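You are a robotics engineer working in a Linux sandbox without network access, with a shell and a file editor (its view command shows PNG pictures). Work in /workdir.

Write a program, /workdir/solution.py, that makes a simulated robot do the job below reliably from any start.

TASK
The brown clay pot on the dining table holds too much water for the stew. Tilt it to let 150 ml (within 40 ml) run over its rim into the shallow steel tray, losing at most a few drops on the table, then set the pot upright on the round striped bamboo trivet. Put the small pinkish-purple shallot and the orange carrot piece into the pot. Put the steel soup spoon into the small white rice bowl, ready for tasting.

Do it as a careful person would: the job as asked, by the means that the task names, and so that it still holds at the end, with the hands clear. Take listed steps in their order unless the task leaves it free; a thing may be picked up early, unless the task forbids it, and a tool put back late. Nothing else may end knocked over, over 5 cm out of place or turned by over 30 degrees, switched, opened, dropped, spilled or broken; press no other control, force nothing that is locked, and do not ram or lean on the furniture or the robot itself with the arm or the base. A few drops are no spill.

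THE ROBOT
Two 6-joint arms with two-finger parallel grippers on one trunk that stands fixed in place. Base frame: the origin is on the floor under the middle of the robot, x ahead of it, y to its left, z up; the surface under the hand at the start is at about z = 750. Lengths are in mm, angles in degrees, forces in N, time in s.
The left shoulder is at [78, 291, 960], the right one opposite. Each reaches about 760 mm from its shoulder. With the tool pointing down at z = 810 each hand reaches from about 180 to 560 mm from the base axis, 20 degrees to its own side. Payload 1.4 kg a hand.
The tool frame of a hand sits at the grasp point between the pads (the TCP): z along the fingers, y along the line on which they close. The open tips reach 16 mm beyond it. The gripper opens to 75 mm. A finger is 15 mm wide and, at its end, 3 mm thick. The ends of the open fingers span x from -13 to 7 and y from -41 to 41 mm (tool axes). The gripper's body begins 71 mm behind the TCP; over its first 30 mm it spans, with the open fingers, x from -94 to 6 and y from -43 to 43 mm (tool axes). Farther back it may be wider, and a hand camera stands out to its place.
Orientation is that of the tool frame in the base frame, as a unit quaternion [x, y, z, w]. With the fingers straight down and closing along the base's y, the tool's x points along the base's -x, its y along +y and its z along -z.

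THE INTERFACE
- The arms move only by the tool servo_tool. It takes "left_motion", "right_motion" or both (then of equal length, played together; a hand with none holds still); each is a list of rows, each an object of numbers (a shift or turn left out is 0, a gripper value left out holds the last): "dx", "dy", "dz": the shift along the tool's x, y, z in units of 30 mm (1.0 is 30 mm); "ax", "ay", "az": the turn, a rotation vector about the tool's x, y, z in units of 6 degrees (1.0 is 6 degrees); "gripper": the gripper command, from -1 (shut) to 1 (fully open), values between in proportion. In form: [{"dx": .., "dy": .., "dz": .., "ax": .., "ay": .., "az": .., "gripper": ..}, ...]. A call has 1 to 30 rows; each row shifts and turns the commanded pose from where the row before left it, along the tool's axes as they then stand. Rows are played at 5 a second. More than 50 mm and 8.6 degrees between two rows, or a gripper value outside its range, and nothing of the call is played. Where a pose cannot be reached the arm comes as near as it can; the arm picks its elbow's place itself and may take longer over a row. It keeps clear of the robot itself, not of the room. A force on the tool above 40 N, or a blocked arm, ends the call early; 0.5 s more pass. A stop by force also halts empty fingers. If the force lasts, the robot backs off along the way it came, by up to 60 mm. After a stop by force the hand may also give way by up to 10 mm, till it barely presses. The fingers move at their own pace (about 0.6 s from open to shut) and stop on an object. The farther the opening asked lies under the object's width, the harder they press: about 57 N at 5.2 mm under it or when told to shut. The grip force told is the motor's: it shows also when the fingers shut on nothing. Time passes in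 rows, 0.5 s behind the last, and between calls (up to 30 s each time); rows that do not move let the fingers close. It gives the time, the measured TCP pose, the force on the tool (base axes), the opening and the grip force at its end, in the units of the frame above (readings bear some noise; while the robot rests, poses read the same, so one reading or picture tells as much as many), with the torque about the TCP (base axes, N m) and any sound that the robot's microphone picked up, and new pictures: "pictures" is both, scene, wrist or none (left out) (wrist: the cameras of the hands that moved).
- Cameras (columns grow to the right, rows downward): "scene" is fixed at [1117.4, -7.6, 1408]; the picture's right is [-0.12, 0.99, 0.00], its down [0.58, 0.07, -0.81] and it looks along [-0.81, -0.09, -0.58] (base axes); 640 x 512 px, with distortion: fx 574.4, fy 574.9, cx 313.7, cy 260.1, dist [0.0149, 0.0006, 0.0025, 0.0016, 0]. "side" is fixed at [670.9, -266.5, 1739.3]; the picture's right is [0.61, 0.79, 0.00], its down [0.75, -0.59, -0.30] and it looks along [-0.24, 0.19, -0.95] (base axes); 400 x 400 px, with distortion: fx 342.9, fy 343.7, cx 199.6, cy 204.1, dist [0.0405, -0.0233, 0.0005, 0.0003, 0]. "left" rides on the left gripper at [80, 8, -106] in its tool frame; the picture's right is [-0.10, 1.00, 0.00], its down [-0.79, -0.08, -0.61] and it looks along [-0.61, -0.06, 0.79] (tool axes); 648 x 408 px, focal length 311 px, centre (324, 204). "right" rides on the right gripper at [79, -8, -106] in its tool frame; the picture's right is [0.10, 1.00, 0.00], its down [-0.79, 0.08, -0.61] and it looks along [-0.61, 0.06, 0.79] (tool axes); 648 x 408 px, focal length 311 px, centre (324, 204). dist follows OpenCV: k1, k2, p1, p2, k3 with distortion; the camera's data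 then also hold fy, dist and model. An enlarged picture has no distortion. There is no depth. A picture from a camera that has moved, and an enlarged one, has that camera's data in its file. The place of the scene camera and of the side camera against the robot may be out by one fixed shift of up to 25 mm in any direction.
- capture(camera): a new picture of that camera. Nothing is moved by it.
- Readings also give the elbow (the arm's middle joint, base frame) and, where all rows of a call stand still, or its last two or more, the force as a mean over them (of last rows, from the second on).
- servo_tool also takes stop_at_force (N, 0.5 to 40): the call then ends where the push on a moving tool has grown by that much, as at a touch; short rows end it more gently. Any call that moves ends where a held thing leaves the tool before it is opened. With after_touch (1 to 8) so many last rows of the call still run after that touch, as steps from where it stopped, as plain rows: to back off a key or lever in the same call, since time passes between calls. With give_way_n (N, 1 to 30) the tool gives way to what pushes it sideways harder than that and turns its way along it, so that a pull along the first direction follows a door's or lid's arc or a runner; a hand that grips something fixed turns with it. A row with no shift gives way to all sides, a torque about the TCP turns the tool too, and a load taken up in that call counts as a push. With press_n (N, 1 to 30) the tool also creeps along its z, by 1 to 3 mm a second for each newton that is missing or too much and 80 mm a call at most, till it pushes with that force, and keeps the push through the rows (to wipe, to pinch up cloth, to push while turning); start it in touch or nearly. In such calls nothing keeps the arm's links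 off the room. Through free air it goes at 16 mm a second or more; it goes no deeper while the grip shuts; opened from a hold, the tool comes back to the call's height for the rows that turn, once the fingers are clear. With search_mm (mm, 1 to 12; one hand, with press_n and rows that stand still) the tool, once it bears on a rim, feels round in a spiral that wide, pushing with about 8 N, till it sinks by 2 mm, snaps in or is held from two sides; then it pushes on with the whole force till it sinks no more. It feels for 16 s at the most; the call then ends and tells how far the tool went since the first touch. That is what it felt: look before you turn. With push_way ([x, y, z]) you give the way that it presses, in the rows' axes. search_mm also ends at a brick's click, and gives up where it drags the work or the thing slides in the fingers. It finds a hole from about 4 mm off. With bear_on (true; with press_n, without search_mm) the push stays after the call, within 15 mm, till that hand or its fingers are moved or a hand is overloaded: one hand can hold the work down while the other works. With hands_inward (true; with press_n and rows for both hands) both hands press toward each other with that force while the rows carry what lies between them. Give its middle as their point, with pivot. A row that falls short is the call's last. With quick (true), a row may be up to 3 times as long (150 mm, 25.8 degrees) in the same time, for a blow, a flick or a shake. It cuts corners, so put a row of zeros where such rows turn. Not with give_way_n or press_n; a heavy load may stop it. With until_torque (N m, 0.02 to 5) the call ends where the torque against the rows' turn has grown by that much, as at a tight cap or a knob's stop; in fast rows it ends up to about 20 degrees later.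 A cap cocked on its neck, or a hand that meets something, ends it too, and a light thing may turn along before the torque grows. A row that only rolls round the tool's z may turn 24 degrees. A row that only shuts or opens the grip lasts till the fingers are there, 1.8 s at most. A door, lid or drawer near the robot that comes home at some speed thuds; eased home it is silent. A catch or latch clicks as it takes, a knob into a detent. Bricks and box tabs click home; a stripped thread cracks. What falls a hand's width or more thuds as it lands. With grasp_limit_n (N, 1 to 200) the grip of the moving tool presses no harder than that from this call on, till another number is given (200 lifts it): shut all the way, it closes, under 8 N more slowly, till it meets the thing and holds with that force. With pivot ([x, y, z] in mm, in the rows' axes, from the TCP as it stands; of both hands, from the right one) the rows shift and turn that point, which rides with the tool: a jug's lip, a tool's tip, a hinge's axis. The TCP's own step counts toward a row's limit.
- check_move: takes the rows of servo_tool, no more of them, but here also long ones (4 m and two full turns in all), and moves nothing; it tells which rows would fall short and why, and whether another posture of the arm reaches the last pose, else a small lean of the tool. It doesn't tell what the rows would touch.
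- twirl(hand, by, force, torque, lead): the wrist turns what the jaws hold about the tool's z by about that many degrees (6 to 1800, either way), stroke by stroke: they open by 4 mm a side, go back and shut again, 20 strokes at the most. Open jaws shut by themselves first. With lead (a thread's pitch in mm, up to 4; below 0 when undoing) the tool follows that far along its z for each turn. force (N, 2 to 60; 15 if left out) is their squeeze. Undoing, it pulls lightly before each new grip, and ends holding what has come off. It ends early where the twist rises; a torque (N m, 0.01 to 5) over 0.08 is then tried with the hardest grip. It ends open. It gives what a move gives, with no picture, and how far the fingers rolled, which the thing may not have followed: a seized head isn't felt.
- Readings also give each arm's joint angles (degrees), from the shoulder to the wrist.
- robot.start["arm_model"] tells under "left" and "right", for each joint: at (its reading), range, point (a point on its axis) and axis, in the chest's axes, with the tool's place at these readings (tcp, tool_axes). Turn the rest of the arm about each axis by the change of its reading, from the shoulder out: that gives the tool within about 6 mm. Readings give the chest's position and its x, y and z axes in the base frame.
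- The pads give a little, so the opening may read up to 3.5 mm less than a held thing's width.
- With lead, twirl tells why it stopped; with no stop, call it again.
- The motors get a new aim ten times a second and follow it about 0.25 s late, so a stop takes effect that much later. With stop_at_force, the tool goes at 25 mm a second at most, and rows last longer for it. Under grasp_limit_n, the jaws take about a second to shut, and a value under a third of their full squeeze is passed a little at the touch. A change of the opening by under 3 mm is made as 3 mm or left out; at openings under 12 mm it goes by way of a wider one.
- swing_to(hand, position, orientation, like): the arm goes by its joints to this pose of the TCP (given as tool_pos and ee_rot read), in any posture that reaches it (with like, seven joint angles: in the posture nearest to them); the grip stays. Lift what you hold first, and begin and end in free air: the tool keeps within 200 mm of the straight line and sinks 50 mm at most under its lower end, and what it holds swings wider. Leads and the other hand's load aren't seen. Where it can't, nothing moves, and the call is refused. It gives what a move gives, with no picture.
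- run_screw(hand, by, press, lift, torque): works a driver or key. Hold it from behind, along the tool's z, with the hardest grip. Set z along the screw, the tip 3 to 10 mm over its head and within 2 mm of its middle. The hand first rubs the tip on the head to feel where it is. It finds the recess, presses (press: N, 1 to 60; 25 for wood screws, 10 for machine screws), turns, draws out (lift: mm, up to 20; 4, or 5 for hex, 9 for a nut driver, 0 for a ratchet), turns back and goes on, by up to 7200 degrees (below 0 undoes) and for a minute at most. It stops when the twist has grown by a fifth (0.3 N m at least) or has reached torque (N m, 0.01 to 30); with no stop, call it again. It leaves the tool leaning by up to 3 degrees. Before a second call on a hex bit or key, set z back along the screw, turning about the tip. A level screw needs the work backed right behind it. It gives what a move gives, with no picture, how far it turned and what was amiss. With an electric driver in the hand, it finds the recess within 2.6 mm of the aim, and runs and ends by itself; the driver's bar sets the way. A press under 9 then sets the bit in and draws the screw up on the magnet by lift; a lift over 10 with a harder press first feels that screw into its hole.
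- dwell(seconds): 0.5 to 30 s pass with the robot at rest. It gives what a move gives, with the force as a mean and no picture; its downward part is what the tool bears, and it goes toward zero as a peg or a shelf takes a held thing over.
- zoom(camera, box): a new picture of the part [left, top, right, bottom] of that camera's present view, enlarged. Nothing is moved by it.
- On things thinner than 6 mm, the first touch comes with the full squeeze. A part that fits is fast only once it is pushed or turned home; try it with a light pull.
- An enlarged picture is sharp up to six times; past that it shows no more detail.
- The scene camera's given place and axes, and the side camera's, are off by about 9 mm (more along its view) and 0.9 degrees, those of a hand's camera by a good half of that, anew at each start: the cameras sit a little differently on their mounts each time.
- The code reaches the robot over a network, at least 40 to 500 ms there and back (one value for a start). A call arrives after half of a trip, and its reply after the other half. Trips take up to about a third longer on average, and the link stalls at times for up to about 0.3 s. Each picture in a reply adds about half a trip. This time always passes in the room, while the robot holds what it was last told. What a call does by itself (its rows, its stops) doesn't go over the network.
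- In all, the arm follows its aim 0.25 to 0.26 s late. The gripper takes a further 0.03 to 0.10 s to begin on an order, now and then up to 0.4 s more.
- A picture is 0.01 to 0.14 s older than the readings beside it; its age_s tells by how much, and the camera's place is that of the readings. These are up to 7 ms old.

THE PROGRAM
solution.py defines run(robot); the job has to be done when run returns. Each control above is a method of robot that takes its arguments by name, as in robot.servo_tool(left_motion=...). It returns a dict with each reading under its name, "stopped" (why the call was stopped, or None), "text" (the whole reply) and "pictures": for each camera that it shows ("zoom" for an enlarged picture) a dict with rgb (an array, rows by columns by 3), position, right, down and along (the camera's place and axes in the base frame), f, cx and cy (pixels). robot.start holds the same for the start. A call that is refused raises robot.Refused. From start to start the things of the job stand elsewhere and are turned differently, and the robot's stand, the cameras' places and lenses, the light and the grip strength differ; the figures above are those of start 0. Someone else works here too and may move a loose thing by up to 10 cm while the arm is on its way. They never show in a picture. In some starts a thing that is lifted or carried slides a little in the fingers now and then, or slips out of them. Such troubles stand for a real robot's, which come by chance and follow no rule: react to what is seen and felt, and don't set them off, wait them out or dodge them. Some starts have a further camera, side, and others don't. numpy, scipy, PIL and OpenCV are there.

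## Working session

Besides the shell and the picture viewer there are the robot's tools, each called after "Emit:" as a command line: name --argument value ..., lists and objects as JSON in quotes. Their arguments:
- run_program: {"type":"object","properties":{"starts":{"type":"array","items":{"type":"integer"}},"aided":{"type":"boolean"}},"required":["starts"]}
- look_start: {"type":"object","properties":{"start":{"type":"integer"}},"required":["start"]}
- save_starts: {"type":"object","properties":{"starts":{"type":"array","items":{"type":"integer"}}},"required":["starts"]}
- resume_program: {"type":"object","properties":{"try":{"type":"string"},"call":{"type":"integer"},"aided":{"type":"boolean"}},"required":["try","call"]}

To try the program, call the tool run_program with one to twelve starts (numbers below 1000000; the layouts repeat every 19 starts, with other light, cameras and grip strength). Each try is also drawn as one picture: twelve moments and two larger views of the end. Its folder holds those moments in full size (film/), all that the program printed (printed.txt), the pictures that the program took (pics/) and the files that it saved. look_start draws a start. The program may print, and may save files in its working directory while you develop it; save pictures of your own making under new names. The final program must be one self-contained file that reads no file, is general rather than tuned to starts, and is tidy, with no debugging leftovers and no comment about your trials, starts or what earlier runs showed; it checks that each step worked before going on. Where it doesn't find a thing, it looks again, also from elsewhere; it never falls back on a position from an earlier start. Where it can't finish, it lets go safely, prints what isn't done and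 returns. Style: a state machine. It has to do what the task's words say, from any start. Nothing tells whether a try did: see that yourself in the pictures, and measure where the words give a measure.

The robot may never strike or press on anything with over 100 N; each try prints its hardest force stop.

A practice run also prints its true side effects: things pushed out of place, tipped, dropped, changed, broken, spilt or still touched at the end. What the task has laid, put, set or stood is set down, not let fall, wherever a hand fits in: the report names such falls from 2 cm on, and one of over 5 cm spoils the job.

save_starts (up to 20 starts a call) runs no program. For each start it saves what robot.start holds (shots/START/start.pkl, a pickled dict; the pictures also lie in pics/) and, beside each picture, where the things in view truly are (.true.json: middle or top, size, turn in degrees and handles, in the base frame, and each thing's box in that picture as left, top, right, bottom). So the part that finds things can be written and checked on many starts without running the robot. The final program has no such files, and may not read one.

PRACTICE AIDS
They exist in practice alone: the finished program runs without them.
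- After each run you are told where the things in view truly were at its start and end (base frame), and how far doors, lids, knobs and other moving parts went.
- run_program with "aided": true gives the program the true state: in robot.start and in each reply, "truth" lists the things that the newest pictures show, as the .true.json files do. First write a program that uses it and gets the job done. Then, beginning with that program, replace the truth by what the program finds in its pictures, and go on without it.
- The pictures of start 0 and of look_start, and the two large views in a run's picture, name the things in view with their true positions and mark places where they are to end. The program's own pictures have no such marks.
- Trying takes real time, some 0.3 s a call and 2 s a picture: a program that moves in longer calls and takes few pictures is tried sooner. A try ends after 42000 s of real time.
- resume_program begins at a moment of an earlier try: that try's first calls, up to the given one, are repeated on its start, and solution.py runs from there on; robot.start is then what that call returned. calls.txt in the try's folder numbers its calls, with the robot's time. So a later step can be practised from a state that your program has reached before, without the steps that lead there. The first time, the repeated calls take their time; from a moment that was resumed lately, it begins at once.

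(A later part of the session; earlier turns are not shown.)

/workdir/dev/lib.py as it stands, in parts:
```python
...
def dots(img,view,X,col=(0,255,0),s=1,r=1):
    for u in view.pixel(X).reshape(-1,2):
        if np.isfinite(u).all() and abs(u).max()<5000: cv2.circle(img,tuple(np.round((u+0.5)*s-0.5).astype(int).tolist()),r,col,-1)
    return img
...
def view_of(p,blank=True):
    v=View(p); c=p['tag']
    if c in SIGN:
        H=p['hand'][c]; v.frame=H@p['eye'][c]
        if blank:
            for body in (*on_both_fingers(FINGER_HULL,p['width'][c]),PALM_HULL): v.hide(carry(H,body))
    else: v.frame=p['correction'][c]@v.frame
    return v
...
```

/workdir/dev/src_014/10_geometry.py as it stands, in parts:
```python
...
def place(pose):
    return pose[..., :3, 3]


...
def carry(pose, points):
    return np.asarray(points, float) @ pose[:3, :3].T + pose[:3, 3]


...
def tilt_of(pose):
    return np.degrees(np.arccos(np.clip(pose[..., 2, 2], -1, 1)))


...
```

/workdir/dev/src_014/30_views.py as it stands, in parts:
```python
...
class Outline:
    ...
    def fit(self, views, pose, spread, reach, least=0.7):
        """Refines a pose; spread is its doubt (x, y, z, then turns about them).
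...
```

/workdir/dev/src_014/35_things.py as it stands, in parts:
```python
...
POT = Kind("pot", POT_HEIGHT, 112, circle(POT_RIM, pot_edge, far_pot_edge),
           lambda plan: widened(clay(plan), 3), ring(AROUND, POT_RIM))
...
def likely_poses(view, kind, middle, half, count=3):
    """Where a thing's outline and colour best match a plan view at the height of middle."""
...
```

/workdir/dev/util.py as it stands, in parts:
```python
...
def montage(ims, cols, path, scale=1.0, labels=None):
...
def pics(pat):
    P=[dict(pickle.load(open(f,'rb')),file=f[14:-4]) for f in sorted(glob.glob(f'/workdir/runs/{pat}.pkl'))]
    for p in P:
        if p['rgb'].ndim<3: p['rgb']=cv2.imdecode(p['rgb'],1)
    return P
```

```bash
cd /workdir; for d in runs/014_*; do echo -n "$d "; grep -h -e ' water ' $d/log.txt | sed -e 's/np.float64//g' -e 's/\([0-9]\)\.[0-9]\{3,\}/\1/g' | cut -d' ' -f4- | tr '\n' ' '; echo; done; for s in 426 427 430; do echo == $s; grep -v -e '   \. ' -e truth -e zoomed runs/014_start$s/log.txt | sed -n '/STATE lift_pot/,/STATE stand_pot/p' | cut -d' ' -f2- | cut -c1-150; done
```

```text
runs/014_start418 {'scene': (480), 'side': (843), 'hand': (487)} after {'hand': (320), 'scene': (313)} [166.93 166.94] 
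runs/014_start419 {'scene': (485), 'side': (474), 'hand': (488)} after {'hand': (348), 'scene': (338)} [147.20 139.40] 
runs/014_start422 {'scene': (480), 'side': (474), 'hand': (497)} after {'hand': (339), 'scene': (322)} [157.99 157.84] 
runs/014_start426 {'scene': (483), 'side': None, 'hand': (500)} after {'hand': (321), 'scene': (288)} [195.22 179.30] 
runs/014_start427 {'scene': (462), 'side': (451), 'hand': (499)} after {'hand': (301), 'scene': (273)} [188.15 197.35] 
runs/014_start428 {'scene': (483), 'side': (478), 'hand': (494)} after {'hand': (346), 'scene': (324)} [159.61 148.15] 
runs/014_start429 {'scene': (486), 'side': (514), 'hand': (495)} 
runs/014_start430 {'scene': (483), 'side': (470), 'hand': (491)} after {'hand': (370), 'scene': (365)} [117.88 120.97] 
runs/014_start431 {'scene': (483), 'side': None, 'hand': (494)} after {'hand': (351), 'scene': (336)} [146.99 143.20] 
runs/014_start433 {'scene': (482), 'side': (464), 'hand': (498)} after {'hand': (364), 'scene': (329)} [152.63 133.72] 
runs/014_start435 {'scene': (480), 'side': (481), 'hand': (490)} after {'hand': (335), 'scene': (319)} [161.28 154.56] 
runs/014_start436 {'scene': (482), 'side': (495), 'hand': (490)} after {'hand': (353), 'scene': (354)} [127.93 137.60] 
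== 426
#26 STATE lift_pot
#27 moved right 11 short [-0.  -0.5 -0.2  1.1 -0.4  0.2] miss [-1.8 -0.2  3.1] q [ 42.  26. 112.  18. 105.  36.]
#28 hold [ -6.   70.1 -13.5] [-1.6  0.4 -0. ] 0.19 2.80
#29 room scene [-1.3 -3.7 -6. ] 1.49 0.70
#29 align right [-0.5 -3.8  6. ] 8.00
#29 watch [384.8  19.2 793.1] 1.25 {'scene': 503, 'hand': 372} None
#30 moved right 6 short [ 0.  -0.5 -0.7  1.3 -0.3  0.2] miss [-0.5  1.   5.4] q [ 41.  23. 112.  20. 104.  36.]
#30 STATE carry_to_tray
#32 direction 180.00 78.26 -0.23
#32 carry [0 86.74] -0.14
#33 moved right 21 short [ 0.1  0.7 -0.3  0.7 -0.3  0.1] miss [-3.2  1.5 -4.4] q [ -2.  55.  55.  64.  64. -92.]
#34 hold [-14.2  86.   -0.2] [ 1.5 -2.9 -0. ] 0.36 2.80
#35 room scene [ 3.5 -9.2 -4.6] 5.83 0.37
#36 room side [18.3 -7.6 -2. ] 3.29 0.42
#36 watch [ 485.6 -272.9  805.5] 2.64 {'hand': 498} None
#37 confirm tray [ 0.1 -0.2 -1.4] 0.68
#37 STATE pour
#38 moved right 9 short [ 0.1 -0.9  0.5 -0.5  0.3  0.2] miss [ 0.6 -0.2  5.1] q [ -3.  40.  80.  43.  66. -93.]
#39 hold [-7.7 70.3 -9.2] [-4.7  3.2 -0. ] 0.51 2.80
#40 room scene [-2.7 -1.   8.1] 18.83 0.38
#41 room side [-0.8  1.8 -0.8] 17.57 0.36
#41 watch [ 506.  -292.5  811.5] 16.67 {'hand': 473} None
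#42 moved right 8 short [-0.  -0.7  0.2  0.2 -0.   0.3] miss [-0.4 -0.2  4.2] q [ -3.  39.  86.  39.  63. -93.]
#43 hold [ -7.   69.2 -10.5] [-0.3  0.2  0. ] 0.52 2.80
#44 room scene [-2.6 -1.2  7.5] 18.60 0.39
#45 room side [-1.3  1.3 -0.9] 17.19 0.43
#45 watch [ 490.2 -283.2  800. ] 16.01 {'hand': 465} None
#46 confirm tray [ 0.2  0.3 -1.4] 0.80
#46 tilts 16.43 31.12
#47 moved right 21 short [ 0.1  0.   0.2  0.1  0.  -0.2] miss [-1.7  0.5 -1.5] q [ -2.  38.  86.  39.  63. -92.]
#49 hold [ -7.3  69.3 -10.2] [ 0.1 -0.   0. ] 0.52 2.80
#50 room scene [-2.2 -1.2  9.6] 18.71 0.40
#51 room side [-0.3  1.3 -1.5] 16.79 0.43
#51 watch [ 490.7 -281.3  804. ] 16.18 {'hand': 287} None
#52 moved right 11 short [-0.1  0.9 -1.1  1.2 -0.1 -0.1] miss [-2.2 -0.3 -2.4] q [ -2.  59.  49.  71.  64. -92.]
#52 STATE check_pour
#54 hold [ -7.   68.2 -10.9] [-0.3  0.1 -0. ] 0.52 2.80
#55 room scene [-5.7 -1.8  0.4] 3.78 0.41
#56 room side [0.2 0.9 2.3] 0.95 0.43
#56 watch [ 500.6 -281.8  814.7] 1.30 {'hand': 270} None
#56 losses [228.68] 150.01
#56 STATE stand_pot
== 427
#27 STATE lift_pot
#28 moved right 11 short [ 0.1 -0.5 -0.5  0.1  0.7  0.2] miss [3.6 1.7 6.2] q [ 42.  38.  98.  12.  72. -29.]
#29 hold [ -5.2 -80.8 -15.1] [-2.3 -0.  -0.1] 0.15 5.70
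#30 room scene [ -6.   -1.6 -12.5] 1.43 0.82
#30 align right [-1.5 -0.6 12.5] 2.10
#30 watch [474.9  28.3 793.1] 1.42 {'scene': 472, 'hand': 403} None
#31 moved right 6 short [ 0.  -0.6 -0.4  0.1  0.4 -0.3] miss [3.4 1.6 6.7] q [ 42.  35.  98.  15.  71. -29.]
#31 STATE carry_to_tray
#33 direction 250.00 -89.36 -0.07
#33 carry [0 -95.88] -0.15
#34 moved right 23 short [ 0.1  0.6 -0.4  0.   0.8  0.1] miss [ 1.2 -0.8 -2.2] q [ 31.  38.  92.  25. 116.  46.]
#35 hold [ -13.3 -100.4  -28.8] [-12.5   1.7   0.3] 0.10 4.50
#36 room scene [ -5.8   9.3 -13. ] 3.67 0.32
#37 room side [ -2.4  14.6 -10.9] 10.33 0.78
#37 align right [ 9.1 -5.9 10.9] 139.30
#37 watch [ 471.6 -159.4  814.5] 0.75 {'side': None, 'hand': 341} None
#38 confirm tray [ 0.1  0.2 -1.3] 0.80
#38 STATE pour
#39 moved right 9 short [-0.1 -0.4  0.5 -0.7 -0.4 -0.1] miss [0.3 0.7 1.3] q [ 27.  30. 107.   9. 107.  46.]
#40 hold [ -3.3 -73.  -18.8] [-1.7 -2.1 -0. ] 0.19 4.50
#41 room scene [-3.  12.9 -4.9] 15.84 0.28
#42 room side [-4.5 13.6 10.1] 15.72 0.58
#42 align right [  1.8   2.3 -10.1] 4.40
#42 watch [ 467.5 -162.2  808.2] 15.53 {'side': 489, 'hand': 378} None
#43 moved right 8 short [-0.4  0.2  0.7 -0.9 -0.7  0.1] miss [-0.6 -1.6 -3.5] q [ 26.  29. 108.   7. 105.  44.]
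#44 hold [ -6.8 -70.4 -15.6] [-0.8 -3.1  0. ] 0.18 4.50
#45 room scene [ 0.7 11.2 -4.1] 16.56 0.28
#46 room side [-2.4 10.2  9.8] 16.09 0.57
#46 align right [-0.9 -0.  -9.8] 4.30
#46 watch [ 470.4 -167.4  809.8] 16.24 {'side': 482, 'hand': 378} None
#47 confirm tray [-0.6 -2.3 -4.6] 0.78
#47 tilts 16.69 32.32
#48 moved right 21 short [-0.1  0.8 -0.2  0.1 -0.5  0.6] miss [-1.1  0.4 -5.8] q [ 26.  29. 109.   6. 106.  44.]
#50 hold [ -2.7 -78.5 -20.4] [-3.8 -1.2  0. ] 0.19 4.50
#51 room scene [ 1.7 10.6 -3.8] 16.73 0.27
#52 room side [-1.6  9.   6.7] 17.31 0.58
#52 align right [ 0.7  0.9 -6.7] 6.60
#52 watch [ 470.7 -169.8  810.7] 16.64 {'side': 309, 'hand': 191} None
#53 moved right 11 short [-0.   0.3 -0.1  0.2  0.2  0.3] miss [-0.3 -0.6 -1.8] q [ 31.  40.  90.  26. 117.  43.]
#53 STATE check_pour
#55 hold [ -3.3 -94.3 -34.8] [-16.9  -1.2  -0.1] 0.15 4.50
#56 room scene [ -0.7   6.1 -11.9] 3.82 0.30
#57 room side [ 1.1  8.3 -7.4] 5.57 0.80
#57 align right [ 5.2 -1.6  7.4] 94.90
#57 watch [ 472.7 -161.8  814.6] 0.22 {'side': None, 'hand': 151} None
#57 losses [189.97] 150.01
#57 STATE stand_pot
== 430
#28 STATE lift_pot
#29 moved right 11 short [ 0.  -0.7 -0.8  0.7  0.2 -0.1] miss [2.6 2.1 8.5] q [ 43.  45.  82.  35.  73. -42.]
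#30 hold [ -3.8 -69.3 -14.5] [3.3 0.1 0.1] 0.17 2.90
#31 room scene [-4.  -7.3 -7.5] 2.59 0.84
#31 align right [-4.1 -0.6  7.5] 9.10
#31 watch [472.7  37.7 790.4] 2.35 {'scene': 478, 'hand': 338} None
#32 moved right 6 short [ 0.  -0.6 -0.4  0.3  0.4 -0.1] miss [3.  1.2 6.7] q [ 43.  42.  83.  36.  73. -42.]
#32 STATE carry_to_tray
#34 direction 300.00 76.25 -0.00
#34 carry [0 -57.94] -0.11
#35 moved right 15 short [-0.  -0.1 -0.  -0.6 -0.   0. ] miss [2.9 1.  1.3] q [ 20.  30. 103.  20.  87.  -9.]
#36 hold [ -4.9 -68.8 -15.8] [ 2.8 -1.2  0. ] 0.17 2.90
#37 room scene [-14.3   5.6  -0.1] 2.22 0.68
#37 align right [1.2 2.4 0.1] 9.70
#37 watch [ 503.6 -207.   812.4] 1.80 {'scene': 488, 'hand': 329} None
#38 confirm tray [-0.1 -0.1  1.4] 0.98
#38 STATE pour
#39 moved right 8 short [-0.   0.5 -0.4  0.3 -0.   0.1] miss [ 0.1 -0.1 -2.2] q [ 14.  33.  96.  28.  73. -14.]
#40 hold [ -4.2 -68.  -14.1] [ 4. -0.  0.] 0.17 2.90
#41 room scene [-7.8  5.7 -1.5] 11.57 0.38
#42 room side [-4.5  6.   5.9] 16.84 0.68
#42 align right [-2.8  3.4 -5.9] 66.20
#42 watch [ 515.2 -211.5  807.9] 12.29 {'side': 486, 'hand': 320} None
#43 moved right 8 short [-0.1  0.5 -0.4  0.5 -0.2  0.1] miss [-0.8 -0.  -1.9] q [ 12.  34.  95.  30.  69. -14.]
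#44 hold [ -2.2 -69.5 -15. ] [3.1 1.1 0.1] 0.15 2.90
#45 room scene [-6.3  6.1  0.5] 14.82 0.37
#46 room side [-4.5  5.7  6.8] 18.34 0.62
#46 align right [-3.   1.3 -6.8] 11.10
#46 watch [ 514.9 -214.6  803.4] 17.99 {'side': 484, 'hand': None} None
#47 confirm tray [-0.1 -0.2  1. ] 0.94
#47 tilts 18.31 30.98
#48 moved right 21 short [ 0.2 -0.1 -0.2  0.1 -0.  -0.1] miss [0.2 1.7 1.7] q [ 12.  34.  96.  28.  69. -13.]
#50 hold [ -2.2 -69.1 -15.1] [3.4 1.1 0.1] 0.33 2.90
#51 room scene [ 1.2  5.3 -1.6] 13.52 0.39
#52 room side [ 6.   7.1 12. ] 17.56 0.63
#52 align right [  1.8  -3.2 -12. ] 56.40
#52 watch [ 505.2 -217.   801.5] 21.42 {'side': 390, 'hand': None} None
#53 moved right 15 short [ 0.1 -0.1 -0.4 -0.2  0.7 -0.6] miss [ 3.8 -0.1  2.9] q [ 22.  31. 103.  18.  91. -11.]
#53 STATE check_pour
#55 hold [ -4.6 -70.3 -12.1] [-0.1 -0.7 -0. ] 0.50 2.90
#56 room scene [-0.1  9.7 13.3] 5.04 0.81
#56 align right [  4.9  -2.9 -13.3] 29.00
#56 watch [ 513.9 -201.6  819.8] 4.38 {'scene': 371, 'hand': 375} None
#56 losses [117.40 -45.84] 150.01
#56 STATE stand_pot
```

```bash
cd /workdir; grep -v -e '   \. ' -e truth runs/014_start429/log.txt | cut -c1-150 | head -50; echo ...; grep -v -e truth runs/014_start429/log.txt | cut -c1-170 | tail -40
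```

```text
0.0 #0 STATE survey
3.2 #1 moved left 12 short [-0.3  0.4 -0.3  0.1  0.1 -0.2] miss [-0.6  2.1 -0.4] q [-50.  -0. 100.  70.  90.   0.]
7.4 #2 moved right 17 short [-0.1  0.1 -0.2  0.2 -0.1  0.1] miss [-0.2 -0.   0.2] q [-50.  -0. 100.  70.  90.  -0.]
7.4 #4 zoomed scene pot [539.2 -15.1 814.8] -0.00 0.77 0.86
7.4 #6 zoomed side pot [548.1  -3.3 806.1] -0.00 0.64 1.00
7.4 #8 zoomed scene tray [ 474.  -315.8  766.3] 159.72 0.84 0.94
7.4 #11 zoomed side trivet [353.7 220.6 752. ] 0.00 0.65 0.97
7.4 #13 zoomed scene rice bowl [545.4 186.9 809.9] 0.00 0.70 1.00
7.4 #15 zoomed scene pot [539.3 -15.5 810.5] -0.00 0.77 0.88
7.4 #17 zoomed scene spoon [337.7  33.9 759.7] -5.96 0.74 1.00
7.4 #17 STATE take_pot
7.4 #19 zoomed scene pot [539.3 -15.5 810.4] -0.00 0.77 0.88
7.4 #19 pot plan 0.26
21.0 #20 moved right 29 short [ 0.2 -0.3  0.6 -0.2 -0.   0.2] miss [-2.   0.8  0. ] q [ 26.  45.  66.  61.  66. -72.]
21.0 #21 look pot [569.8  20.  817.3] 0.45 0.53
21.0 #23 zoomed scene pot [539.4 -16.4 811.7] -0.00 0.63 0.78
23.5 #24 moved right 2 short [ 0.1 -0.4 -0.3  0.1 -0.1 -0.3] miss [1.4 2.  4.6] q [ 26.  44.  69.  58.  67. -67.]
23.5 #25 look pot [571.5  22.6 814.4] 0.44 0.53
23.5 #27 zoomed scene pot [539.3 -15.5 810.6] -0.00 0.71 0.87
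25.8 #28 moved right 2 short [ 0.1 -0.1  0.4  0.1  0.2 -0. ] miss [-1.9 -0.8 -1.1] q [ 27.  44.  68.  58.  67. -67.]
25.8 #29 look pot [570.5  19.4 821.5] 0.47 0.57
25.8 #31 zoomed scene pot [539.4 -16.1 811.5] -0.00 0.70 0.82
28.2 #32 moved right 2 short [-0.1  0.1 -0.2 -0.1 -0.2 -0.1] miss [1.2 0.1 0. ] q [ 27.  43.  69.  58.  67. -67.]
28.2 #33 look pot [572.7  24.  816.7] 0.45 0.56
28.2 #35 zoomed scene pot [539.3 -15.7 810.8] -0.00 0.73 0.85
28.2 #35 TROUBLE the hand's camera does not show the thing where it should be
28.2 #35 STATE recover
28.2 #35 STATE take_pot
28.2 #37 zoomed scene pot [539.3 -15.7 810.8] -0.00 0.73 0.88
28.2 #37 pot plan 0.27
31.6 #38 moved right 2 short [-0.1  0.1 -0.1  0.3 -0.   0.1] miss [-0.4 -0.9 -0.6] q [ 27.  44.  69.  58.  67. -68.]
31.6 #39 look pot [571.8  21.7 815.4] 0.45 0.58
31.6 #41 zoomed scene pot [539.3 -15.7 810.8] -0.00 0.72 0.83
33.9 #42 moved right 2 short [ 0.   0.1  0.1 -0.2  0.2 -0. ] miss [ 0.1 -0.4 -1.7] q [ 27.  44.  69.  58.  67. -67.]
33.9 #43 look pot [572.2  21.1 815.1] 0.45 0.59
33.9 #45 zoomed scene pot [539.3 -15.8 811. ] -0.00 0.72 0.84
36.3 #46 moved right 2 short [ 0.1 -0.   0.3 -0.4 -0.  -0. ] miss [-0.1  0.6 -1.4] q [ 27.  44.  69.  59.  67. -67.]
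36.3 #47 look pot [572.8  20.5 814.6] 0.46 0.58
36.3 #49 zoomed scene pot [539.3 -15.8 810.9] -0.00 0.72 0.85
38.6 #50 moved right 2 short [-0.  -0.  -0.7  0.4 -0.1  0.3] miss [1.5 0.8 3.5] q [ 27.  44.  70.  58.  67. -68.]
38.6 #51 look pot [571.8  22.7 814.7] 0.42 0.50
38.6 #53 zoomed scene pot [539.3 -15.6 810.7] -0.00 0.73 0.86
38.6 #53 TROUBLE the hand's camera does not show the thing where it should be
38.6 #53 STATE recover
38.6 #53 STATE take_pot
38.6 #55 zoomed scene pot [539.3 -15.6 810.7] -0.00 0.73 0.86
38.6 #55 pot plan 0.27
41.9 #56 moved right 2 short [-0.   0.1  0.3 -0.3  0.  -0.2] miss [ 0.1 -0.4 -1.8] q [ 27.  44.  69.  58.  67. -67.]
41.9 #57 look pot [571.5  20.2 814.7] 0.47 0.56
41.9 #59 zoomed scene pot [539.3 -16.  811.2] -0.00 0.72 0.84
...
85.4 #130 moved right 2 short [-0.2 -0.1  0.4 -0.4 -0.2  0. ] miss [ 0.3 -0.6 -1. ] q [ 28.  44.  68.  51.  68. -66.]
85.4 #131 look pot [566.4  -5.9 808.3] 0.96 0.63
85.4 #131 align right [-0.5 -0.  -1.7] 1.60
85.4 #132 room scene [-26.6  -8.3   0.4] 0.10 0.85
85.4 #132 water {'scene': np.float64(486.3537389124792), 'side': np.float64(514.6287733177514), 'hand': np.float64(495.50869410682554)}
88.7 #133    . right [490.7   1.1 801.8] F [-2.9 -1.7 -0.1] w 34.20 0.00 
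88.7 #133 moved right 9 short [ 0.1  0.1 -0.3 -0.1  0.2  0.1] miss [1.5 0.9 0.4] q [ 32.  52.  71.  38.  68. -62.]
88.7 #134 at rim [ 0.4 -0.6  0.2] 0.54
90.8 #135    . right [498.5   6.5 803.3] F [-3.3 -2.5  0. ] w 2.70 53.10 
90.8 #135 closed 2.70
90.8 #135 STATE lift_pot
94.3 #136 STOPPED stopped in row 11 (right hand): the arm was blocked; the commanded pose is now the measured one time_s: 94.3
left_tool_pos: [232.9, 504.6, 996.3]
left_ee_rot: [-0.421, 0.903, 0.036, 0.081]
left_wrist_force: [1.0, 0.9, 0.1]
left_torque: [-0.01, -0.01, 0.02]
left_width: 75.0
left_grip_force: 0.2
left_joint angles: [-49.9, -0.6, 0.0, 100.6, 69.8, 89.8, 0.1]
left_elbow: [71.1, 312.9, 1224.1]
right
94.3 #136    . right [492.7   4.8 806.3] F [-1.9 -1.4 -1. ] w 2.90 53.00 [stops so far: 1 stopped in row 11 (right hand): the arm was blocked; the commanded pose is now t
95.3 #137 TROUBLE the right arm was stopped: stopped in row 11 (right hand): the arm was blocked; the commanded pose is now the measured one
95.3 #137 STATE give_up
95.3 #139 zoomed scene spoon [364.   43.3 758.2] -5.78 0.75 1.00
95.3 #139 carry [40 -54.67] -0.05
100.1 #140    . right [513.4  68.4 841.1] F [-3.6 -3.7 -9.8] w 2.70 53.10 [stops so far: 1]
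100.1 #140 moved right 14 short [-0.   0.4 -0.5  1.5 -0.1  0.3] miss [-3.2 -2.6 -2. ] q [39. 56. 56. 34. 90. -3.]
100.1 #141 hold [ -4.3 -70.2 -12.2] [ 4.  -0.5  0. ] 0.50 2.70
100.1 #142 room scene [-4.9  3.9 -6.3] 5.09 0.83
100.1 #142 align right [-0.9  0.6  6.3] 0.80
100.1 #142 watch [560.4  -3.5 807. ] 5.04 {'scene': 480, 'hand': 507} None
104.6 #143    . right [516.7  69.9 806.3] F [-2.9 -4.1  1.1] w 2.70 52.60 [stops so far: 1]
104.6 #143 moved right 15 short [-0.1 -0.2  0.7 -0.6  1.  -0.1] miss [ 1.9 -3.  -1.3] q [40. 62. 54. 32. 94. -4.]
105.8 #144    . right [518.4  68.5 806.6] F [-3.4 -3.   1.4] w 33.60 0.00 [stops so far: 1]
107.7 #145    . right [488.   47.4 877.6] F [ 6.   5.2 -0.5] w 33.60 0.10 [stops so far: 1]
107.7 #145 moved right 6 short [ 0.1 -0.9  0.5 -0.5 -0.1 -0.1] miss [0.3 1.9 5.6] q [41. 48. 63. 38. 95. -4.]
107.7 #145 STATE put_down_here
113.8 #146    . right [ 216.3 -528.  1005.3] F [ 2.4 -1.9  2.6] w 33.60 0.10 [stops so far: 1]
113.8 #146 moved right 27 short [ 0.1  0.4  0.  -0.1  0.3  0.6] miss [ 0.2 -0.7 -1.8] q [-54.  -5. 104.  64.  90.  -7.]
```

```bash
cd /workdir/dev; cat src/30_views.py; cat > t34.py <<'E'
from lib import *
ims=[];L=[]
for pat in ('014_start426/p028*','014_start426/p034*','014_start427/p029*','014_start427/p044*','014_start430/p030*','014_start430/p044*','014_start429/p021*','014_start429/p131*'):
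    p=pics(pat)[0]; im=p['rgb'].copy(); v=view_of(p)
    P=p['hand'][p['tag']]@p['hold'] if p['held'] else p['things']['pot']
    dots(im,v,carry(P,POT.outline.points[::2]))
    ims.append(im); L.append(pat)
montage(ims,2,'../view/a.png',labels=L)
E
python3 t34.py
```

```text
# ----------------------------------------------------------------------------
# Pictures, and fitting known outlines to them.
# ----------------------------------------------------------------------------


class View:
    """A picture in Lab colours with its camera. Hidden pixels hold NaN."""

    def __init__(self, picture):
        axes = np.column_stack([picture[k] for k in ("right", "down", "along")])
        self.frame = shift(picture["position"])
        self.frame[:3, :3] = Rotation.from_matrix(axes).as_matrix()
        self.focal = np.array([picture["f"], picture.get("fy", picture["f"])])
        self.centre = np.array([picture["cx"], picture["cy"]]) - 0.5
        self.distortion = picture.get("dist", np.zeros(5))
        rgb = cv2.GaussianBlur(picture["rgb"].astype(np.float32) / 255, (0, 0), 0.6)
        self.lab = cv2.cvtColor(rgb, cv2.COLOR_RGB2LAB)

    def pixel(self, points):
        local = carry(inverse(self.frame), points)
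        depth = np.where(local[..., 2] > 10, local[..., 2], np.nan)
        x, y = local[..., 0] / depth, local[..., 1] / depth
        k1, k2, p1, p2, _ = self.distortion
        r2 = x * x + y * y
        gain = np.where(r2 < 4, 1 + k1 * r2 + k2 * r2 * r2, np.nan)
        bent = np.stack([x * gain + 2 * p1 * x * y + p2 * (r2 + 2 * x * x),
                         y * gain + 2 * p2 * x * y + p1 * (r2 + 2 * y * y)], -1)
        return bent * self.focal + self.centre

    def ray(self, pixel):
        flat = (np.asarray(pixel, float) - self.centre) / self.focal
        return unit(np.insert(flat, 2, 1.0, axis=-1)) @ self.frame[:3, :3].T

    def on_level(self, pixel, z):
        ray, eye = self.ray(pixel), place(self.frame)
        return eye + ray * (z - eye[2]) / ray[..., 2:]

    def hide(self, points):
        """Blanks what lies behind a convex body with these corners."""
        corners = self.pixel(points)
        corners = np.rint(corners[np.isfinite(corners).all(-1)]).astype(np.int32)
        if len(corners) > 2:
            cv2.fillConvexPoly(self.lab, cv2.convexHull(corners), (np.nan,) * 3)

    def colours(self, points):
        """The colours at a grid (rows by columns) of points in the room."""
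        grid = np.nan_to_num(self.pixel(points), nan=-9).clip(-9, 9999).astype(np.float32)
        return cv2.remap(self.lab, grid, None, cv2.INTER_LINEAR, borderValue=(np.nan,) * 3)


def ramp(value, low, high):
    """0 up to low, 1 from high on (or the reverse), and 0 for NaN."""
    return np.nan_to_num(np.clip((value - low) / (high - low), 0, 1))


def hue_of(lab):
    return np.degrees(np.arctan2(lab[..., 2], lab[..., 1]))


def chroma_of(lab):
    return np.hypot(lab[..., 1], lab[..., 2])


def saturation_of(lab):
    return chroma_of(lab) / (lab[..., 0] + 16)


def slid(profiles, steps):
    """Each profile's value that many samples farther along."""
    index = np.arange(profiles.shape[1]) + np.rint(steps).astype(int)
    return profiles[np.arange(len(profiles))[:, None], index.clip(0, profiles.shape[1] - 1)]


def contrast(a, b, half=8.0):
    size = np.nan_to_num(np.linalg.norm(a - b, axis=-1))
    return size / (size + half)


def consensus(evidence, offsets, slopes, spread, slack, draws=1500):
    """The x for which the offsets slopes @ x collect the most evidence.

    Each row of evidence is a search line across an outline. x has a normal
    prior with the given spread. Returns x and the evidence met on each line.
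    """
    lines, step = np.arange(len(evidence)), offsets[1] - offsets[0]
    width = 2 * int(slack / step) + 1
    crest = ndimage.maximum_filter1d(evidence, max(width, 3), axis=1)
    tolerant = ndimage.uniform_filter1d(crest, width, axis=1)
    line, column = np.nonzero((evidence == crest) & (evidence > 0.05))
    if len(line) < 8:
        return np.zeros(len(spread)), np.zeros(len(lines))
    prior = np.diag((slack / np.asarray(spread, float)) ** 2)

    def met(x):
        index = np.rint((x @ slopes.T - offsets[0]) / step).astype(int)
        inside = (index >= 0) & (index < len(offsets))
        return tolerant[lines, index.clip(0, len(offsets) - 1)] * inside

    def worth(x):
        return met(x).mean(-1) * np.exp(-0.01 * ((x / spread) ** 2).sum(-1))

    strength = evidence[line, column]
    odds = strength.astype(float) ** 3
    drawn = np.random.default_rng(0).choice(len(line), (draws, len(spread)), p=odds / odds.sum())
    a, b = slopes[line[drawn]], offsets[column[drawn]]
    across = a.transpose(0, 2, 1)
    x = np.linalg.solve(across @ a + prior, across @ b[..., None])[..., 0]
    x = np.vstack([x[np.argsort(-worth(x))[:12]], np.zeros(len(spread))])

    padded = np.pad(evidence, ((0, 0), (1, 1)), mode="edge")
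    before, after = padded[line, column], padded[line, column + 2]
    finer = 0.5 * (after - before) / np.maximum(2 * strength - before - after, 1e-6)
    a, b = slopes[line], offsets[column] + step * finer
    for softness in (2.0, 1.5, 1.0, 1.0, 1.0):
        weight = strength * np.exp(-0.5 * ((x @ a.T - b) / (softness * slack)) ** 2)
        across = a.T * weight[:, None, :]
        x = np.linalg.solve(across @ a + prior / 4, across @ b[:, None])[..., 0]
    best = x[np.argmax(worth(x))]
    return best, met(best)


class Outline:
    """Points with outward normals in a thing's frame, and how its edge looks."""

    def __init__(self, points, normals, evidence, along=None, far_evidence=None):
        self.points, self.normals, self.evidence, self.far_evidence = points, normals, evidence, far_evidence
        self.along = np.cross(UP, normals) if along is None else along

    def search(self, view, pose, offsets):
        """The evidence across each point, how a small motion moves it, and whether it is in view."""
        points, normals = carry(pose, self.points), carry(attitude(pose), self.normals)
        along = carry(attitude(pose), self.along)
        lines = points[:, None] + offsets[:, None] * normals[:, None]
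        profiles = np.mean([view.colours(lines + d * along[:, None]) for d in (-0.8, 0, 0.8)], 0)
        sight = unit(np.cross(points - place(view.frame), along))
        gain = (sight * normals).sum(-1, keepdims=True)
        sight = sight / np.where(np.abs(gain) > 0.1, gain, np.inf)
        slopes = np.hstack([sight, np.radians(np.cross(points - place(pose), sight))])
        eye, step = place(view.frame) - points, offsets[1] - offsets[0]
        pixel = np.linalg.norm(eye, axis=-1, keepdims=True) / view.focal[0] / np.maximum(np.abs(gain), 0.2)
        evidence = self.evidence(profiles, step, pixel)
        if self.far_evidence is not None:
            far = -(eye * normals).sum(-1) > 0.3 * (eye @ pose[:3, 2])
            evidence[far] = self.far_evidence(profiles[far], step, pixel[far])
        return evidence, slopes, np.isfinite(profiles[:, len(offsets) // 2, 0])

    def fit(self, views, pose, spread, reach, least=0.7):
        """Refines a pose; spread is its doubt (x, y, z, then turns about them).

        Returns the pose and the share of the outline in view that the pictures
        confirm, where at least the share given is taken to be in view.
        """
        spread = np.maximum(np.asarray(spread, float), 1e-3)
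        for span, slack in ((reach, 0.5 + reach / 12), (5.0, 0.7), (2.0, 0.4)):
            offsets = np.arange(-span - 4, span + 4, min(slack / 2, 0.5))
            evidence, slopes, seen = zip(*(self.search(view, pose, offsets) for view in views))
            x, met = consensus(np.vstack(evidence), offsets, np.vstack(slopes), spread, slack)
            pose = shift(place(pose) + x[:3]) @ turn(x[3:]) @ attitude(pose)
        confirmed = (met.reshape(len(views), -1).max(0) > 0.3).mean()
        return pose, confirmed / max(np.any(seen, 0).mean(), least)
```

View /workdir/view/a.png

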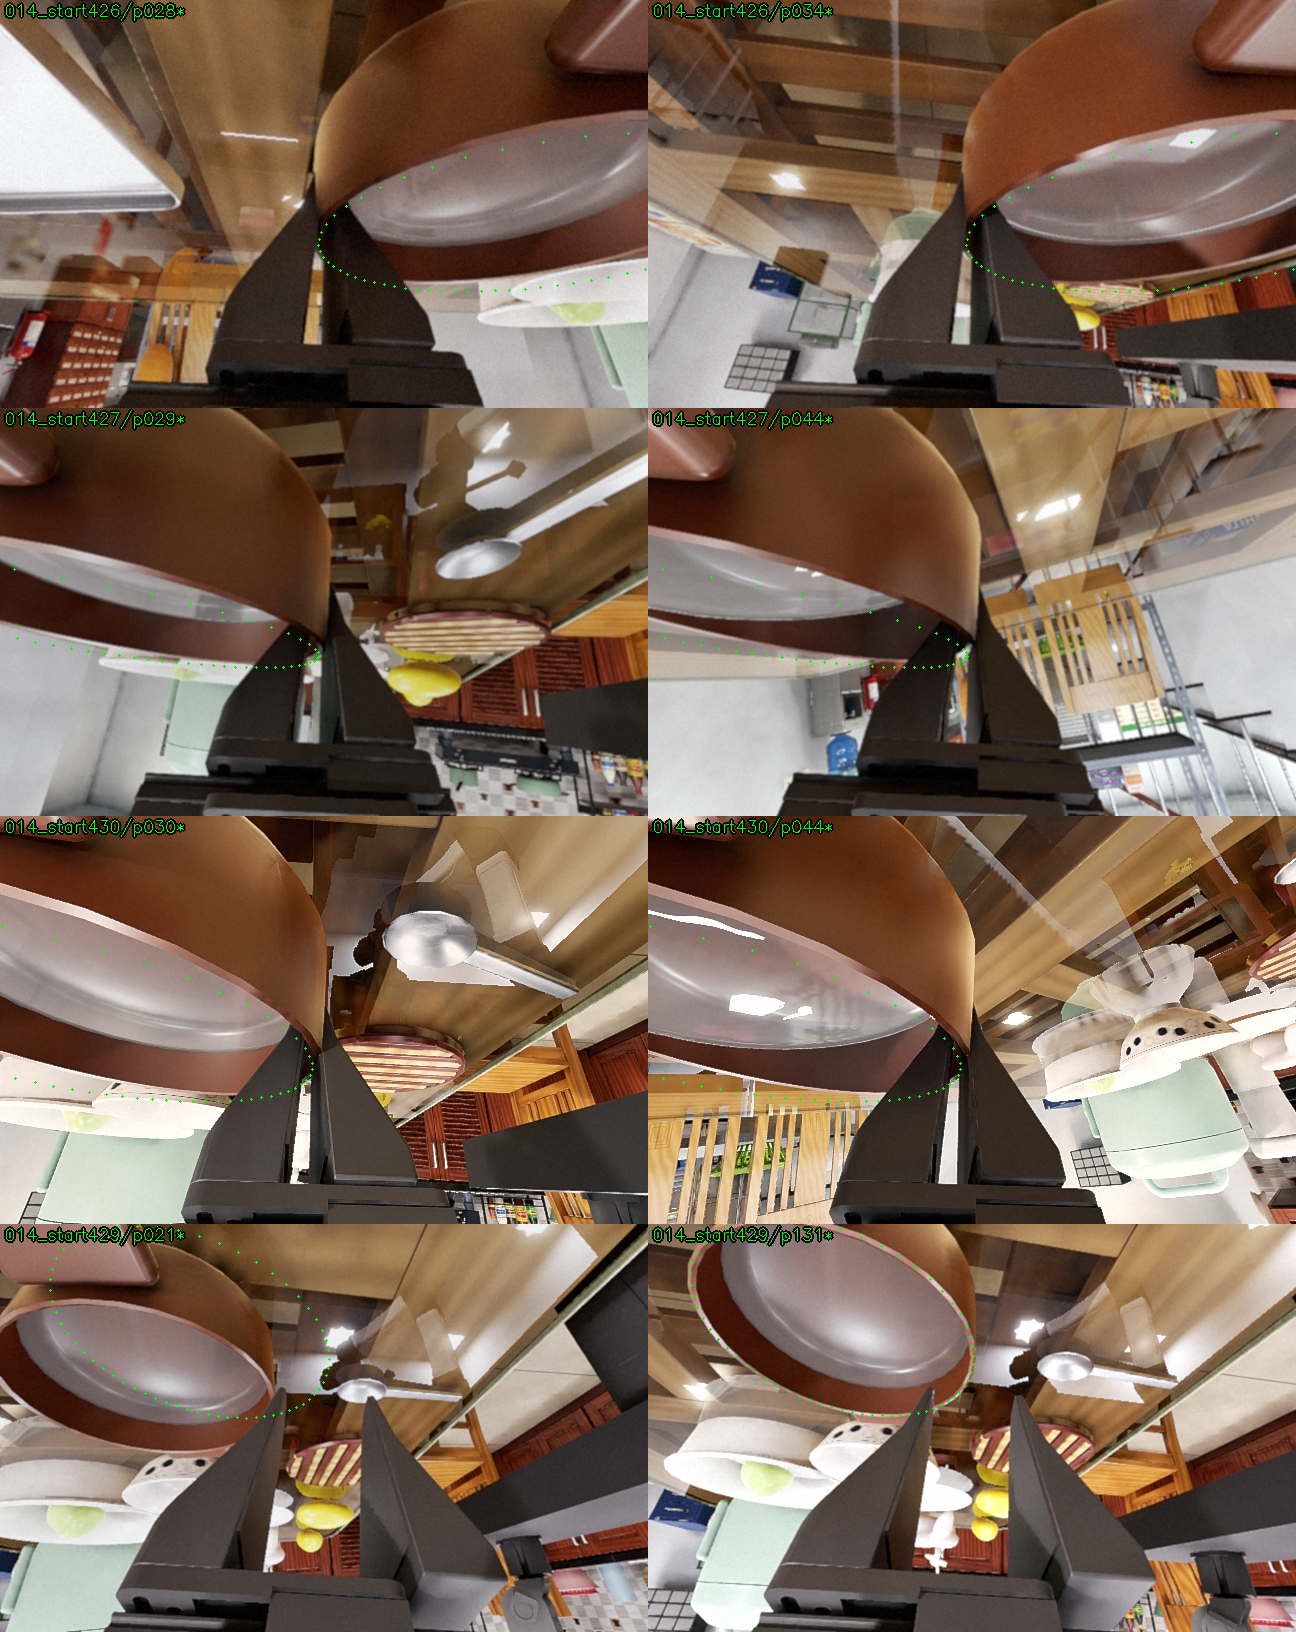

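```bash
cd /workdir/dev; cat > t34.py <<'E'
from lib import *
ims=[];L=[]
for pat in ('014_start426/p044*','014_start426/p045*','014_start427/p045*','014_start427/p046*','014_start430/p045*','014_start430/p046*'):
    p=pics(pat)[0]; im=p['rgb'].copy(); v=view_of(p)
    P=p['hand'][p['side']]@p['hold']
    dots(im,v,carry(P,POT.outline.points[::2]))
    ims.append(cv2.resize(im,(520,520))); L.append(pat+str(im.shape))
montage(ims,3,'../view/a.png',labels=L)
E
python3 t34.py; cd ..; for d in runs/01[024]_*; do echo -n "${d#runs/} "; grep -v -e truth -e '   \. ' $d/log.txt | sed -n '/STATE carry_to_tray/,/ tilts /p' | awk '/direction/{printf "dir %s ",$4} / hold /{printf "| h%s ",$(NF-1)} / room /{printf "%s %s/%s ",substr($4,1,2),$(NF-1),$NF}'; grep -h 'water after' $d/log.txt | sed 's/.*} //' | tr '\n' ' '; echo; done
```

```text
010_start381 dir 110.00 | h0.21 sc 3.65/0.73 | h0.21 sc 12.55/0.61 | h0.21 sc 15.48/0.61 [133.92 141.25] 
010_start382 dir 150.00 | h0.23 sc 3.12/0.23 si 3.15/0.84 | h0.20 sc 7.74/0.25 si 11.52/0.82 | h0.17 sc 15.00/0.28 si 16.22/0.79 [131.47 127.22] 
010_start383 dir 290.00 | h0.58 sc 0.83/0.68 | h0.52 sc 12.42/0.56 | h0.50 sc 15.47/0.51 [145.29 141.13] 
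010_start385 dir 150.00 | h0.61 sc 1.47/0.67 | h0.61 sc 11.38/0.52 | h0.61 sc 14.82/0.53 [141.44 137.22] 
010_start387 dir 310.00 | h0.54 sc 1.15/0.68 | h0.50 sc 12.04/0.82 | h0.51 sc 15.50/0.85 [156.09 141.07] 
010_start388 dir 210.00 | h0.60 sc 1.32/0.51 | h0.58 sc 11.84/0.38 si 9.68/0.10 | h0.57 sc 15.56/0.33 si 15.27/0.10 [151.20 134.66] 
010_start392 dir 300.00 | h0.68 sc 1.42/0.88 | h0.68 sc 12.67/0.82 | h0.65 sc 15.94/0.77 [142.12 141.26] 
010_start395 dir 250.00 | h0.54 sc 2.05/0.36 si 1.03/0.00 | h0.48 sc 13.19/0.32 si 12.63/0.00 | h0.46 sc 16.89/0.38 si 15.82/0.00 [130.31 128.69] 
012_start401 dir 310.00 | h0.54 sc 0.50/0.88 | h0.49 sc 12.17/0.80 | h0.43 sc 14.94/0.81 [147.79 149.38] 
012_start402 dir 290.00 | h0.61 sc 0.84/0.62 | h0.58 sc 12.56/0.56 | h0.50 sc 15.90/0.53 [161.35 151.95] 
012_start404 dir 140.00 | h0.60 sc 0.90/0.76 | h0.54 sc 11.28/0.55 | h0.46 sc 14.93/0.53 [147.67 146.50] 
012_start405 dir 50.00 | h0.60 sc 1.36/0.89 | h0.60 sc 11.79/0.86 | h0.60 sc 15.14/0.88 [157.11 162.91] 
012_start406 dir 60.00 | h0.15 sc 1.40/0.88 | h0.18 sc 11.75/0.86 | h0.15 sc 14.71/0.84 [165.78 147.33] 
012_start413 dir 100.00 | h0.60 sc 1.64/0.74 | h0.57 sc 11.97/0.68 | h0.51 sc 15.78/0.64 [148.74 140.73] 
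012_start414 dir 70.00 | h0.56 sc 2.11/0.80 | h0.61 sc 13.53/0.84 | h0.61 sc 16.93/0.82 [181.05 163.27] 
012_start415 dir 150.00 | h0.20 sc 3.88/0.28 si 3.73/0.79 | h0.23 sc 11.50/0.27 si 11.12/0.78 | h0.18 sc 14.64/0.28 si 14.64/0.76 [136.33 132.16] 
014_start418 dir 210.00 | h0.55 sc 2.43/0.39 si 10.45/0.47 | h0.54 sc 13.53/0.42 si 7.34/0.34 | h0.51 sc 16.64/0.42 si 5.26/0.31 [166.93 166.94] 
014_start419 dir 110.00 | h0.49 sc 0.97/0.85 | h0.39 sc 11.88/0.62 | h0.38 sc 15.08/0.62 [147.20 139.40] 
014_start422 dir 100.00 | h0.58 sc 1.35/0.88 | h0.58 sc 12.36/0.84 | h0.58 sc 15.77/0.83 [157.99 157.84] 
014_start426 dir 180.00 | h0.36 sc 5.83/0.37 si 3.29/0.42 | h0.51 sc 18.83/0.38 si 17.57/0.36 | h0.52 sc 18.60/0.39 si 17.19/0.43 [195.22 179.30] 
014_start427 dir 250.00 | h0.10 sc 3.67/0.32 si 10.33/0.78 | h0.19 sc 15.84/0.28 si 15.72/0.58 | h0.18 sc 16.56/0.28 si 16.09/0.57 [188.15 197.35] 
014_start428 dir 100.00 | h0.54 sc 1.18/0.78 | h0.52 sc 12.24/0.71 | h0.46 sc 15.49/0.68 [159.61 148.15] 
014_start429 
014_start430 dir 300.00 | h0.17 sc 2.22/0.68 | h0.17 sc 11.57/0.38 si 16.84/0.68 | h0.15 sc 14.82/0.37 si 18.34/0.62 [117.88 120.97] 
014_start431 dir 140.00 | h0.25 sc 2.24/0.47 si 0.74/0.00 | h0.25 sc 12.33/0.35 si 11.27/0.00 | h0.25 sc 15.58/0.38 si 15.61/0.00 [146.99 143.20] 
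014_start433 dir 70.00 | h0.43 sc 0.94/0.86 | h0.52 sc 11.93/0.84 | h0.50 sc 15.46/0.85 [152.63 133.72] 
014_start435 dir 130.00 | h0.63 sc 0.82/0.84 | h0.60 sc 11.77/0.78 | h0.56 sc 15.32/0.78 [161.28 154.56] 
014_start436 dir 230.00 | h0.50 sc 1.75/0.79 | h0.45 sc 12.94/0.74 | h0.44 sc 16.01/0.73 [127.93 137.60] 
```

View /workdir/view/a.png

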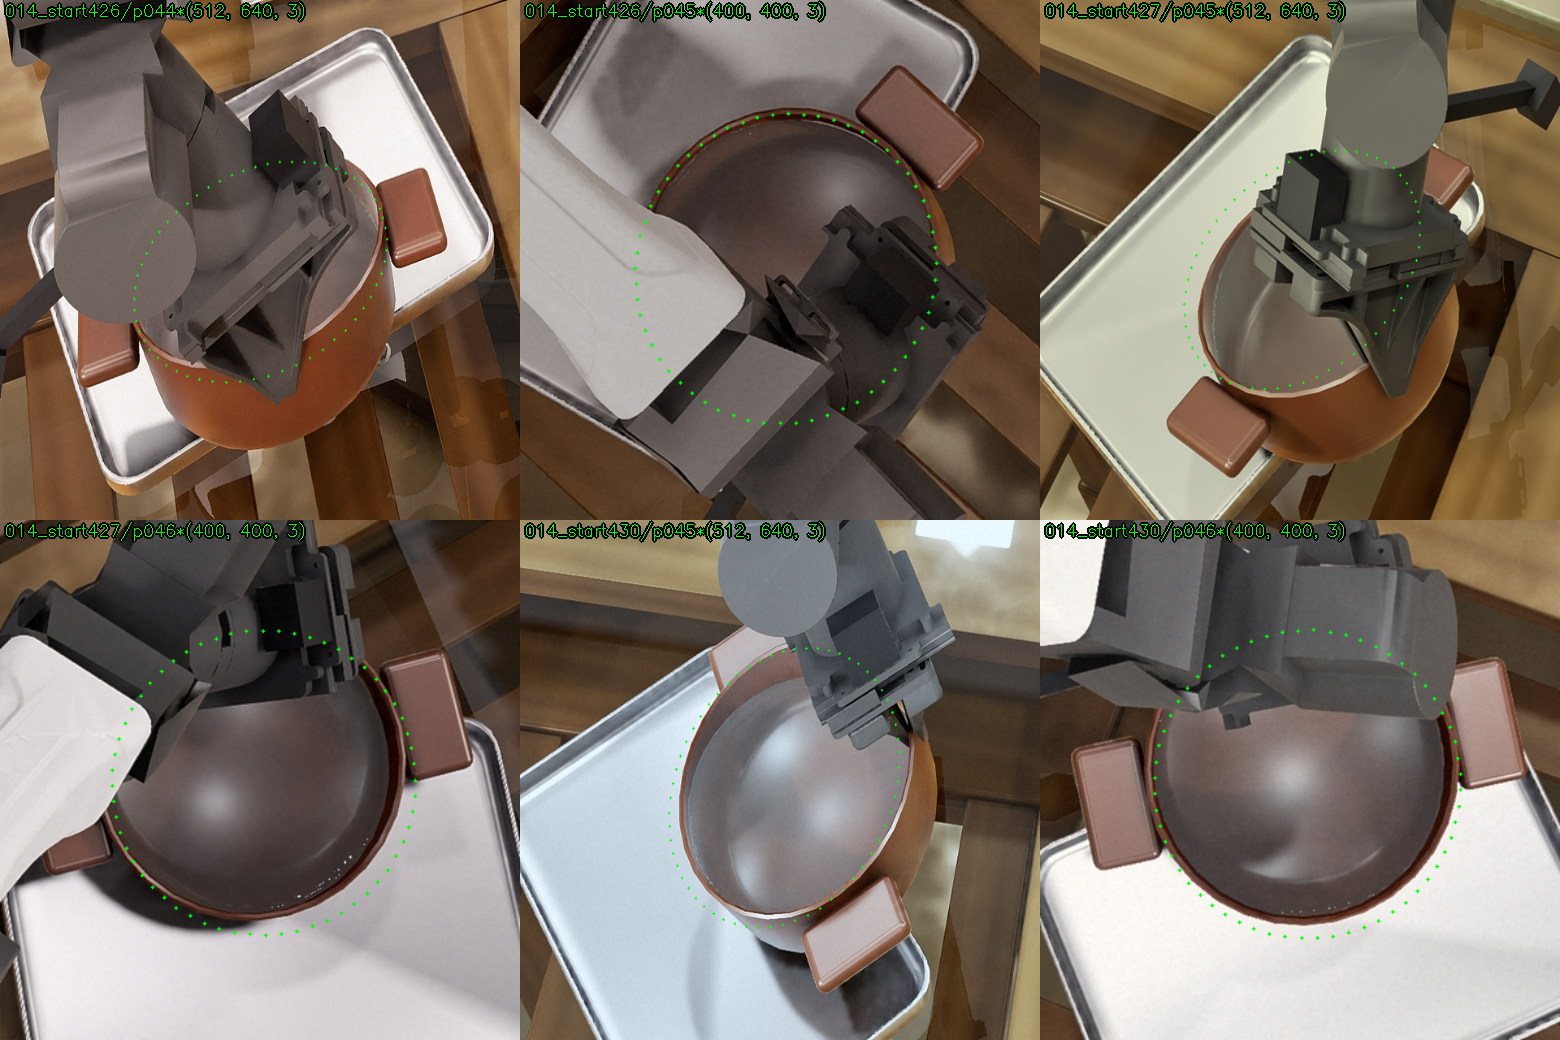

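```bash
cd /workdir/dev; cat util.py | head -40; nproc; cat > t36.py <<'E'
from lib import *
p=pics('014_start429/p021*')[0]; v=view_of(p); P=p['things']['pot']
mid=np.r_[P[:2,3],810]
ims=[]
for rough,score in likely_poses(v,POT,mid,(120,120)):
    pose,s=POT.outline.fit([v],rough,[15,15,15,4,4,0],16)
    pose2,s2=POT.outline.fit([v],pose,[15,15,15,4,4,0],16)
    pose3,s3=POT.outline.fit([v],rough,[15,15,15,4,4,0],30)
    print(place(rough),score,place(pose),tilt_of(pose),s,place(pose2),tilt_of(pose2),s2,place(pose3),tilt_of(pose3),s3)
    im=p['rgb'].copy(); dots(im,v,carry(rough,POT.outline.points[::2]),(255,0,0)); dots(im,v,carry(pose,POT.outline.points[::2])); ims.append(cv2.resize(im[:260,:420],None,fx=2,fy=2))
montage(ims,2,'../view/a.png')
E
python3 t36.py
```

```text
import pickle, json, numpy as np, cv2, glob, os
def load(s): return pickle.load(open(f'/workdir/shots/{s}/start.pkl','rb'))
def truth(s):
    T={}
    for f in glob.glob(f'/workdir/shots/{s}/pics/*.true.json'):
        for t in json.load(open(f))['things']: T[t['name']]=t
    return T
def montage(ims, cols, path, scale=1.0, labels=None):
    ims=[np.ascontiguousarray(i) for i in ims]
    if scale!=1: ims=[cv2.resize(i,None,fx=scale,fy=scale,interpolation=cv2.INTER_AREA if scale<1 else cv2.INTER_CUBIC) for i in ims]
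    h=max(i.shape[0] for i in ims); w=max(i.shape[1] for i in ims)
    rows=(len(ims)+cols-1)//cols
    M=np.zeros((rows*h,cols*w,3),np.uint8)
    for k,i in enumerate(ims):
        if i.ndim==2: i=np.dstack([i]*3)
        r,c=divmod(k,cols); M[r*h:r*h+i.shape[0],c*w:c*w+i.shape[1]]=i
        if labels is not None:
            cv2.putText(M,str(labels[k]),(c*w+4,r*h+16),cv2.FONT_HERSHEY_SIMPLEX,0.55,(0,0,0),3)
            cv2.putText(M,str(labels[k]),(c*w+4,r*h+16),cv2.FONT_HERSHEY_SIMPLEX,0.55,(0,255,0),1)
    cv2.imwrite(path,M[:,:,::-1])
def recs(run,pat='*'):
    return [dict(pickle.load(open(f,'rb')),file=os.path.basename(f)) for f in sorted(glob.glob(f'/workdir/runs/{run}*/p[0-9]*{pat}*.pkl'))]
def pics(pat):
    P=[dict(pickle.load(open(f,'rb')),file=f[14:-4]) for f in sorted(glob.glob(f'/workdir/runs/{pat}.pkl'))]
    for p in P:
        if p['rgb'].ndim<3: p['rgb']=cv2.imdecode(p['rgb'],1)
    return P
2
[575.28  20.55 810.  ] 0.5292081 [569.76  20.03 817.34] 4.788186014962476 0.45360824742268036 [570.58  21.49 813.9 ] 5.213479545406449 0.4444444444444444 [571.52  21.16 814.04] 6.101558399596594 0.46
[608.28  80.55 810.  ] 0.33027592 [604.67  71.5  814.15] 0.5278999342111244 0.4745762711864407 [593.99  56.34 818.62] 2.2269013367271797 0.5142857142857143 [604.18  70.34 814.82] 0.5860621375333502 0.4666666666666667
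[500.28 101.55 810.  ] 0.19900976 [504.36 105.85 810.77] 8.881574510532438 0.20454545454545456 [519.11 136.76 804.88] 16.032650370590538 0.16666666666666669 [501.4  119.73 817.61] 2.619263633231875 0.32142857142857145
```

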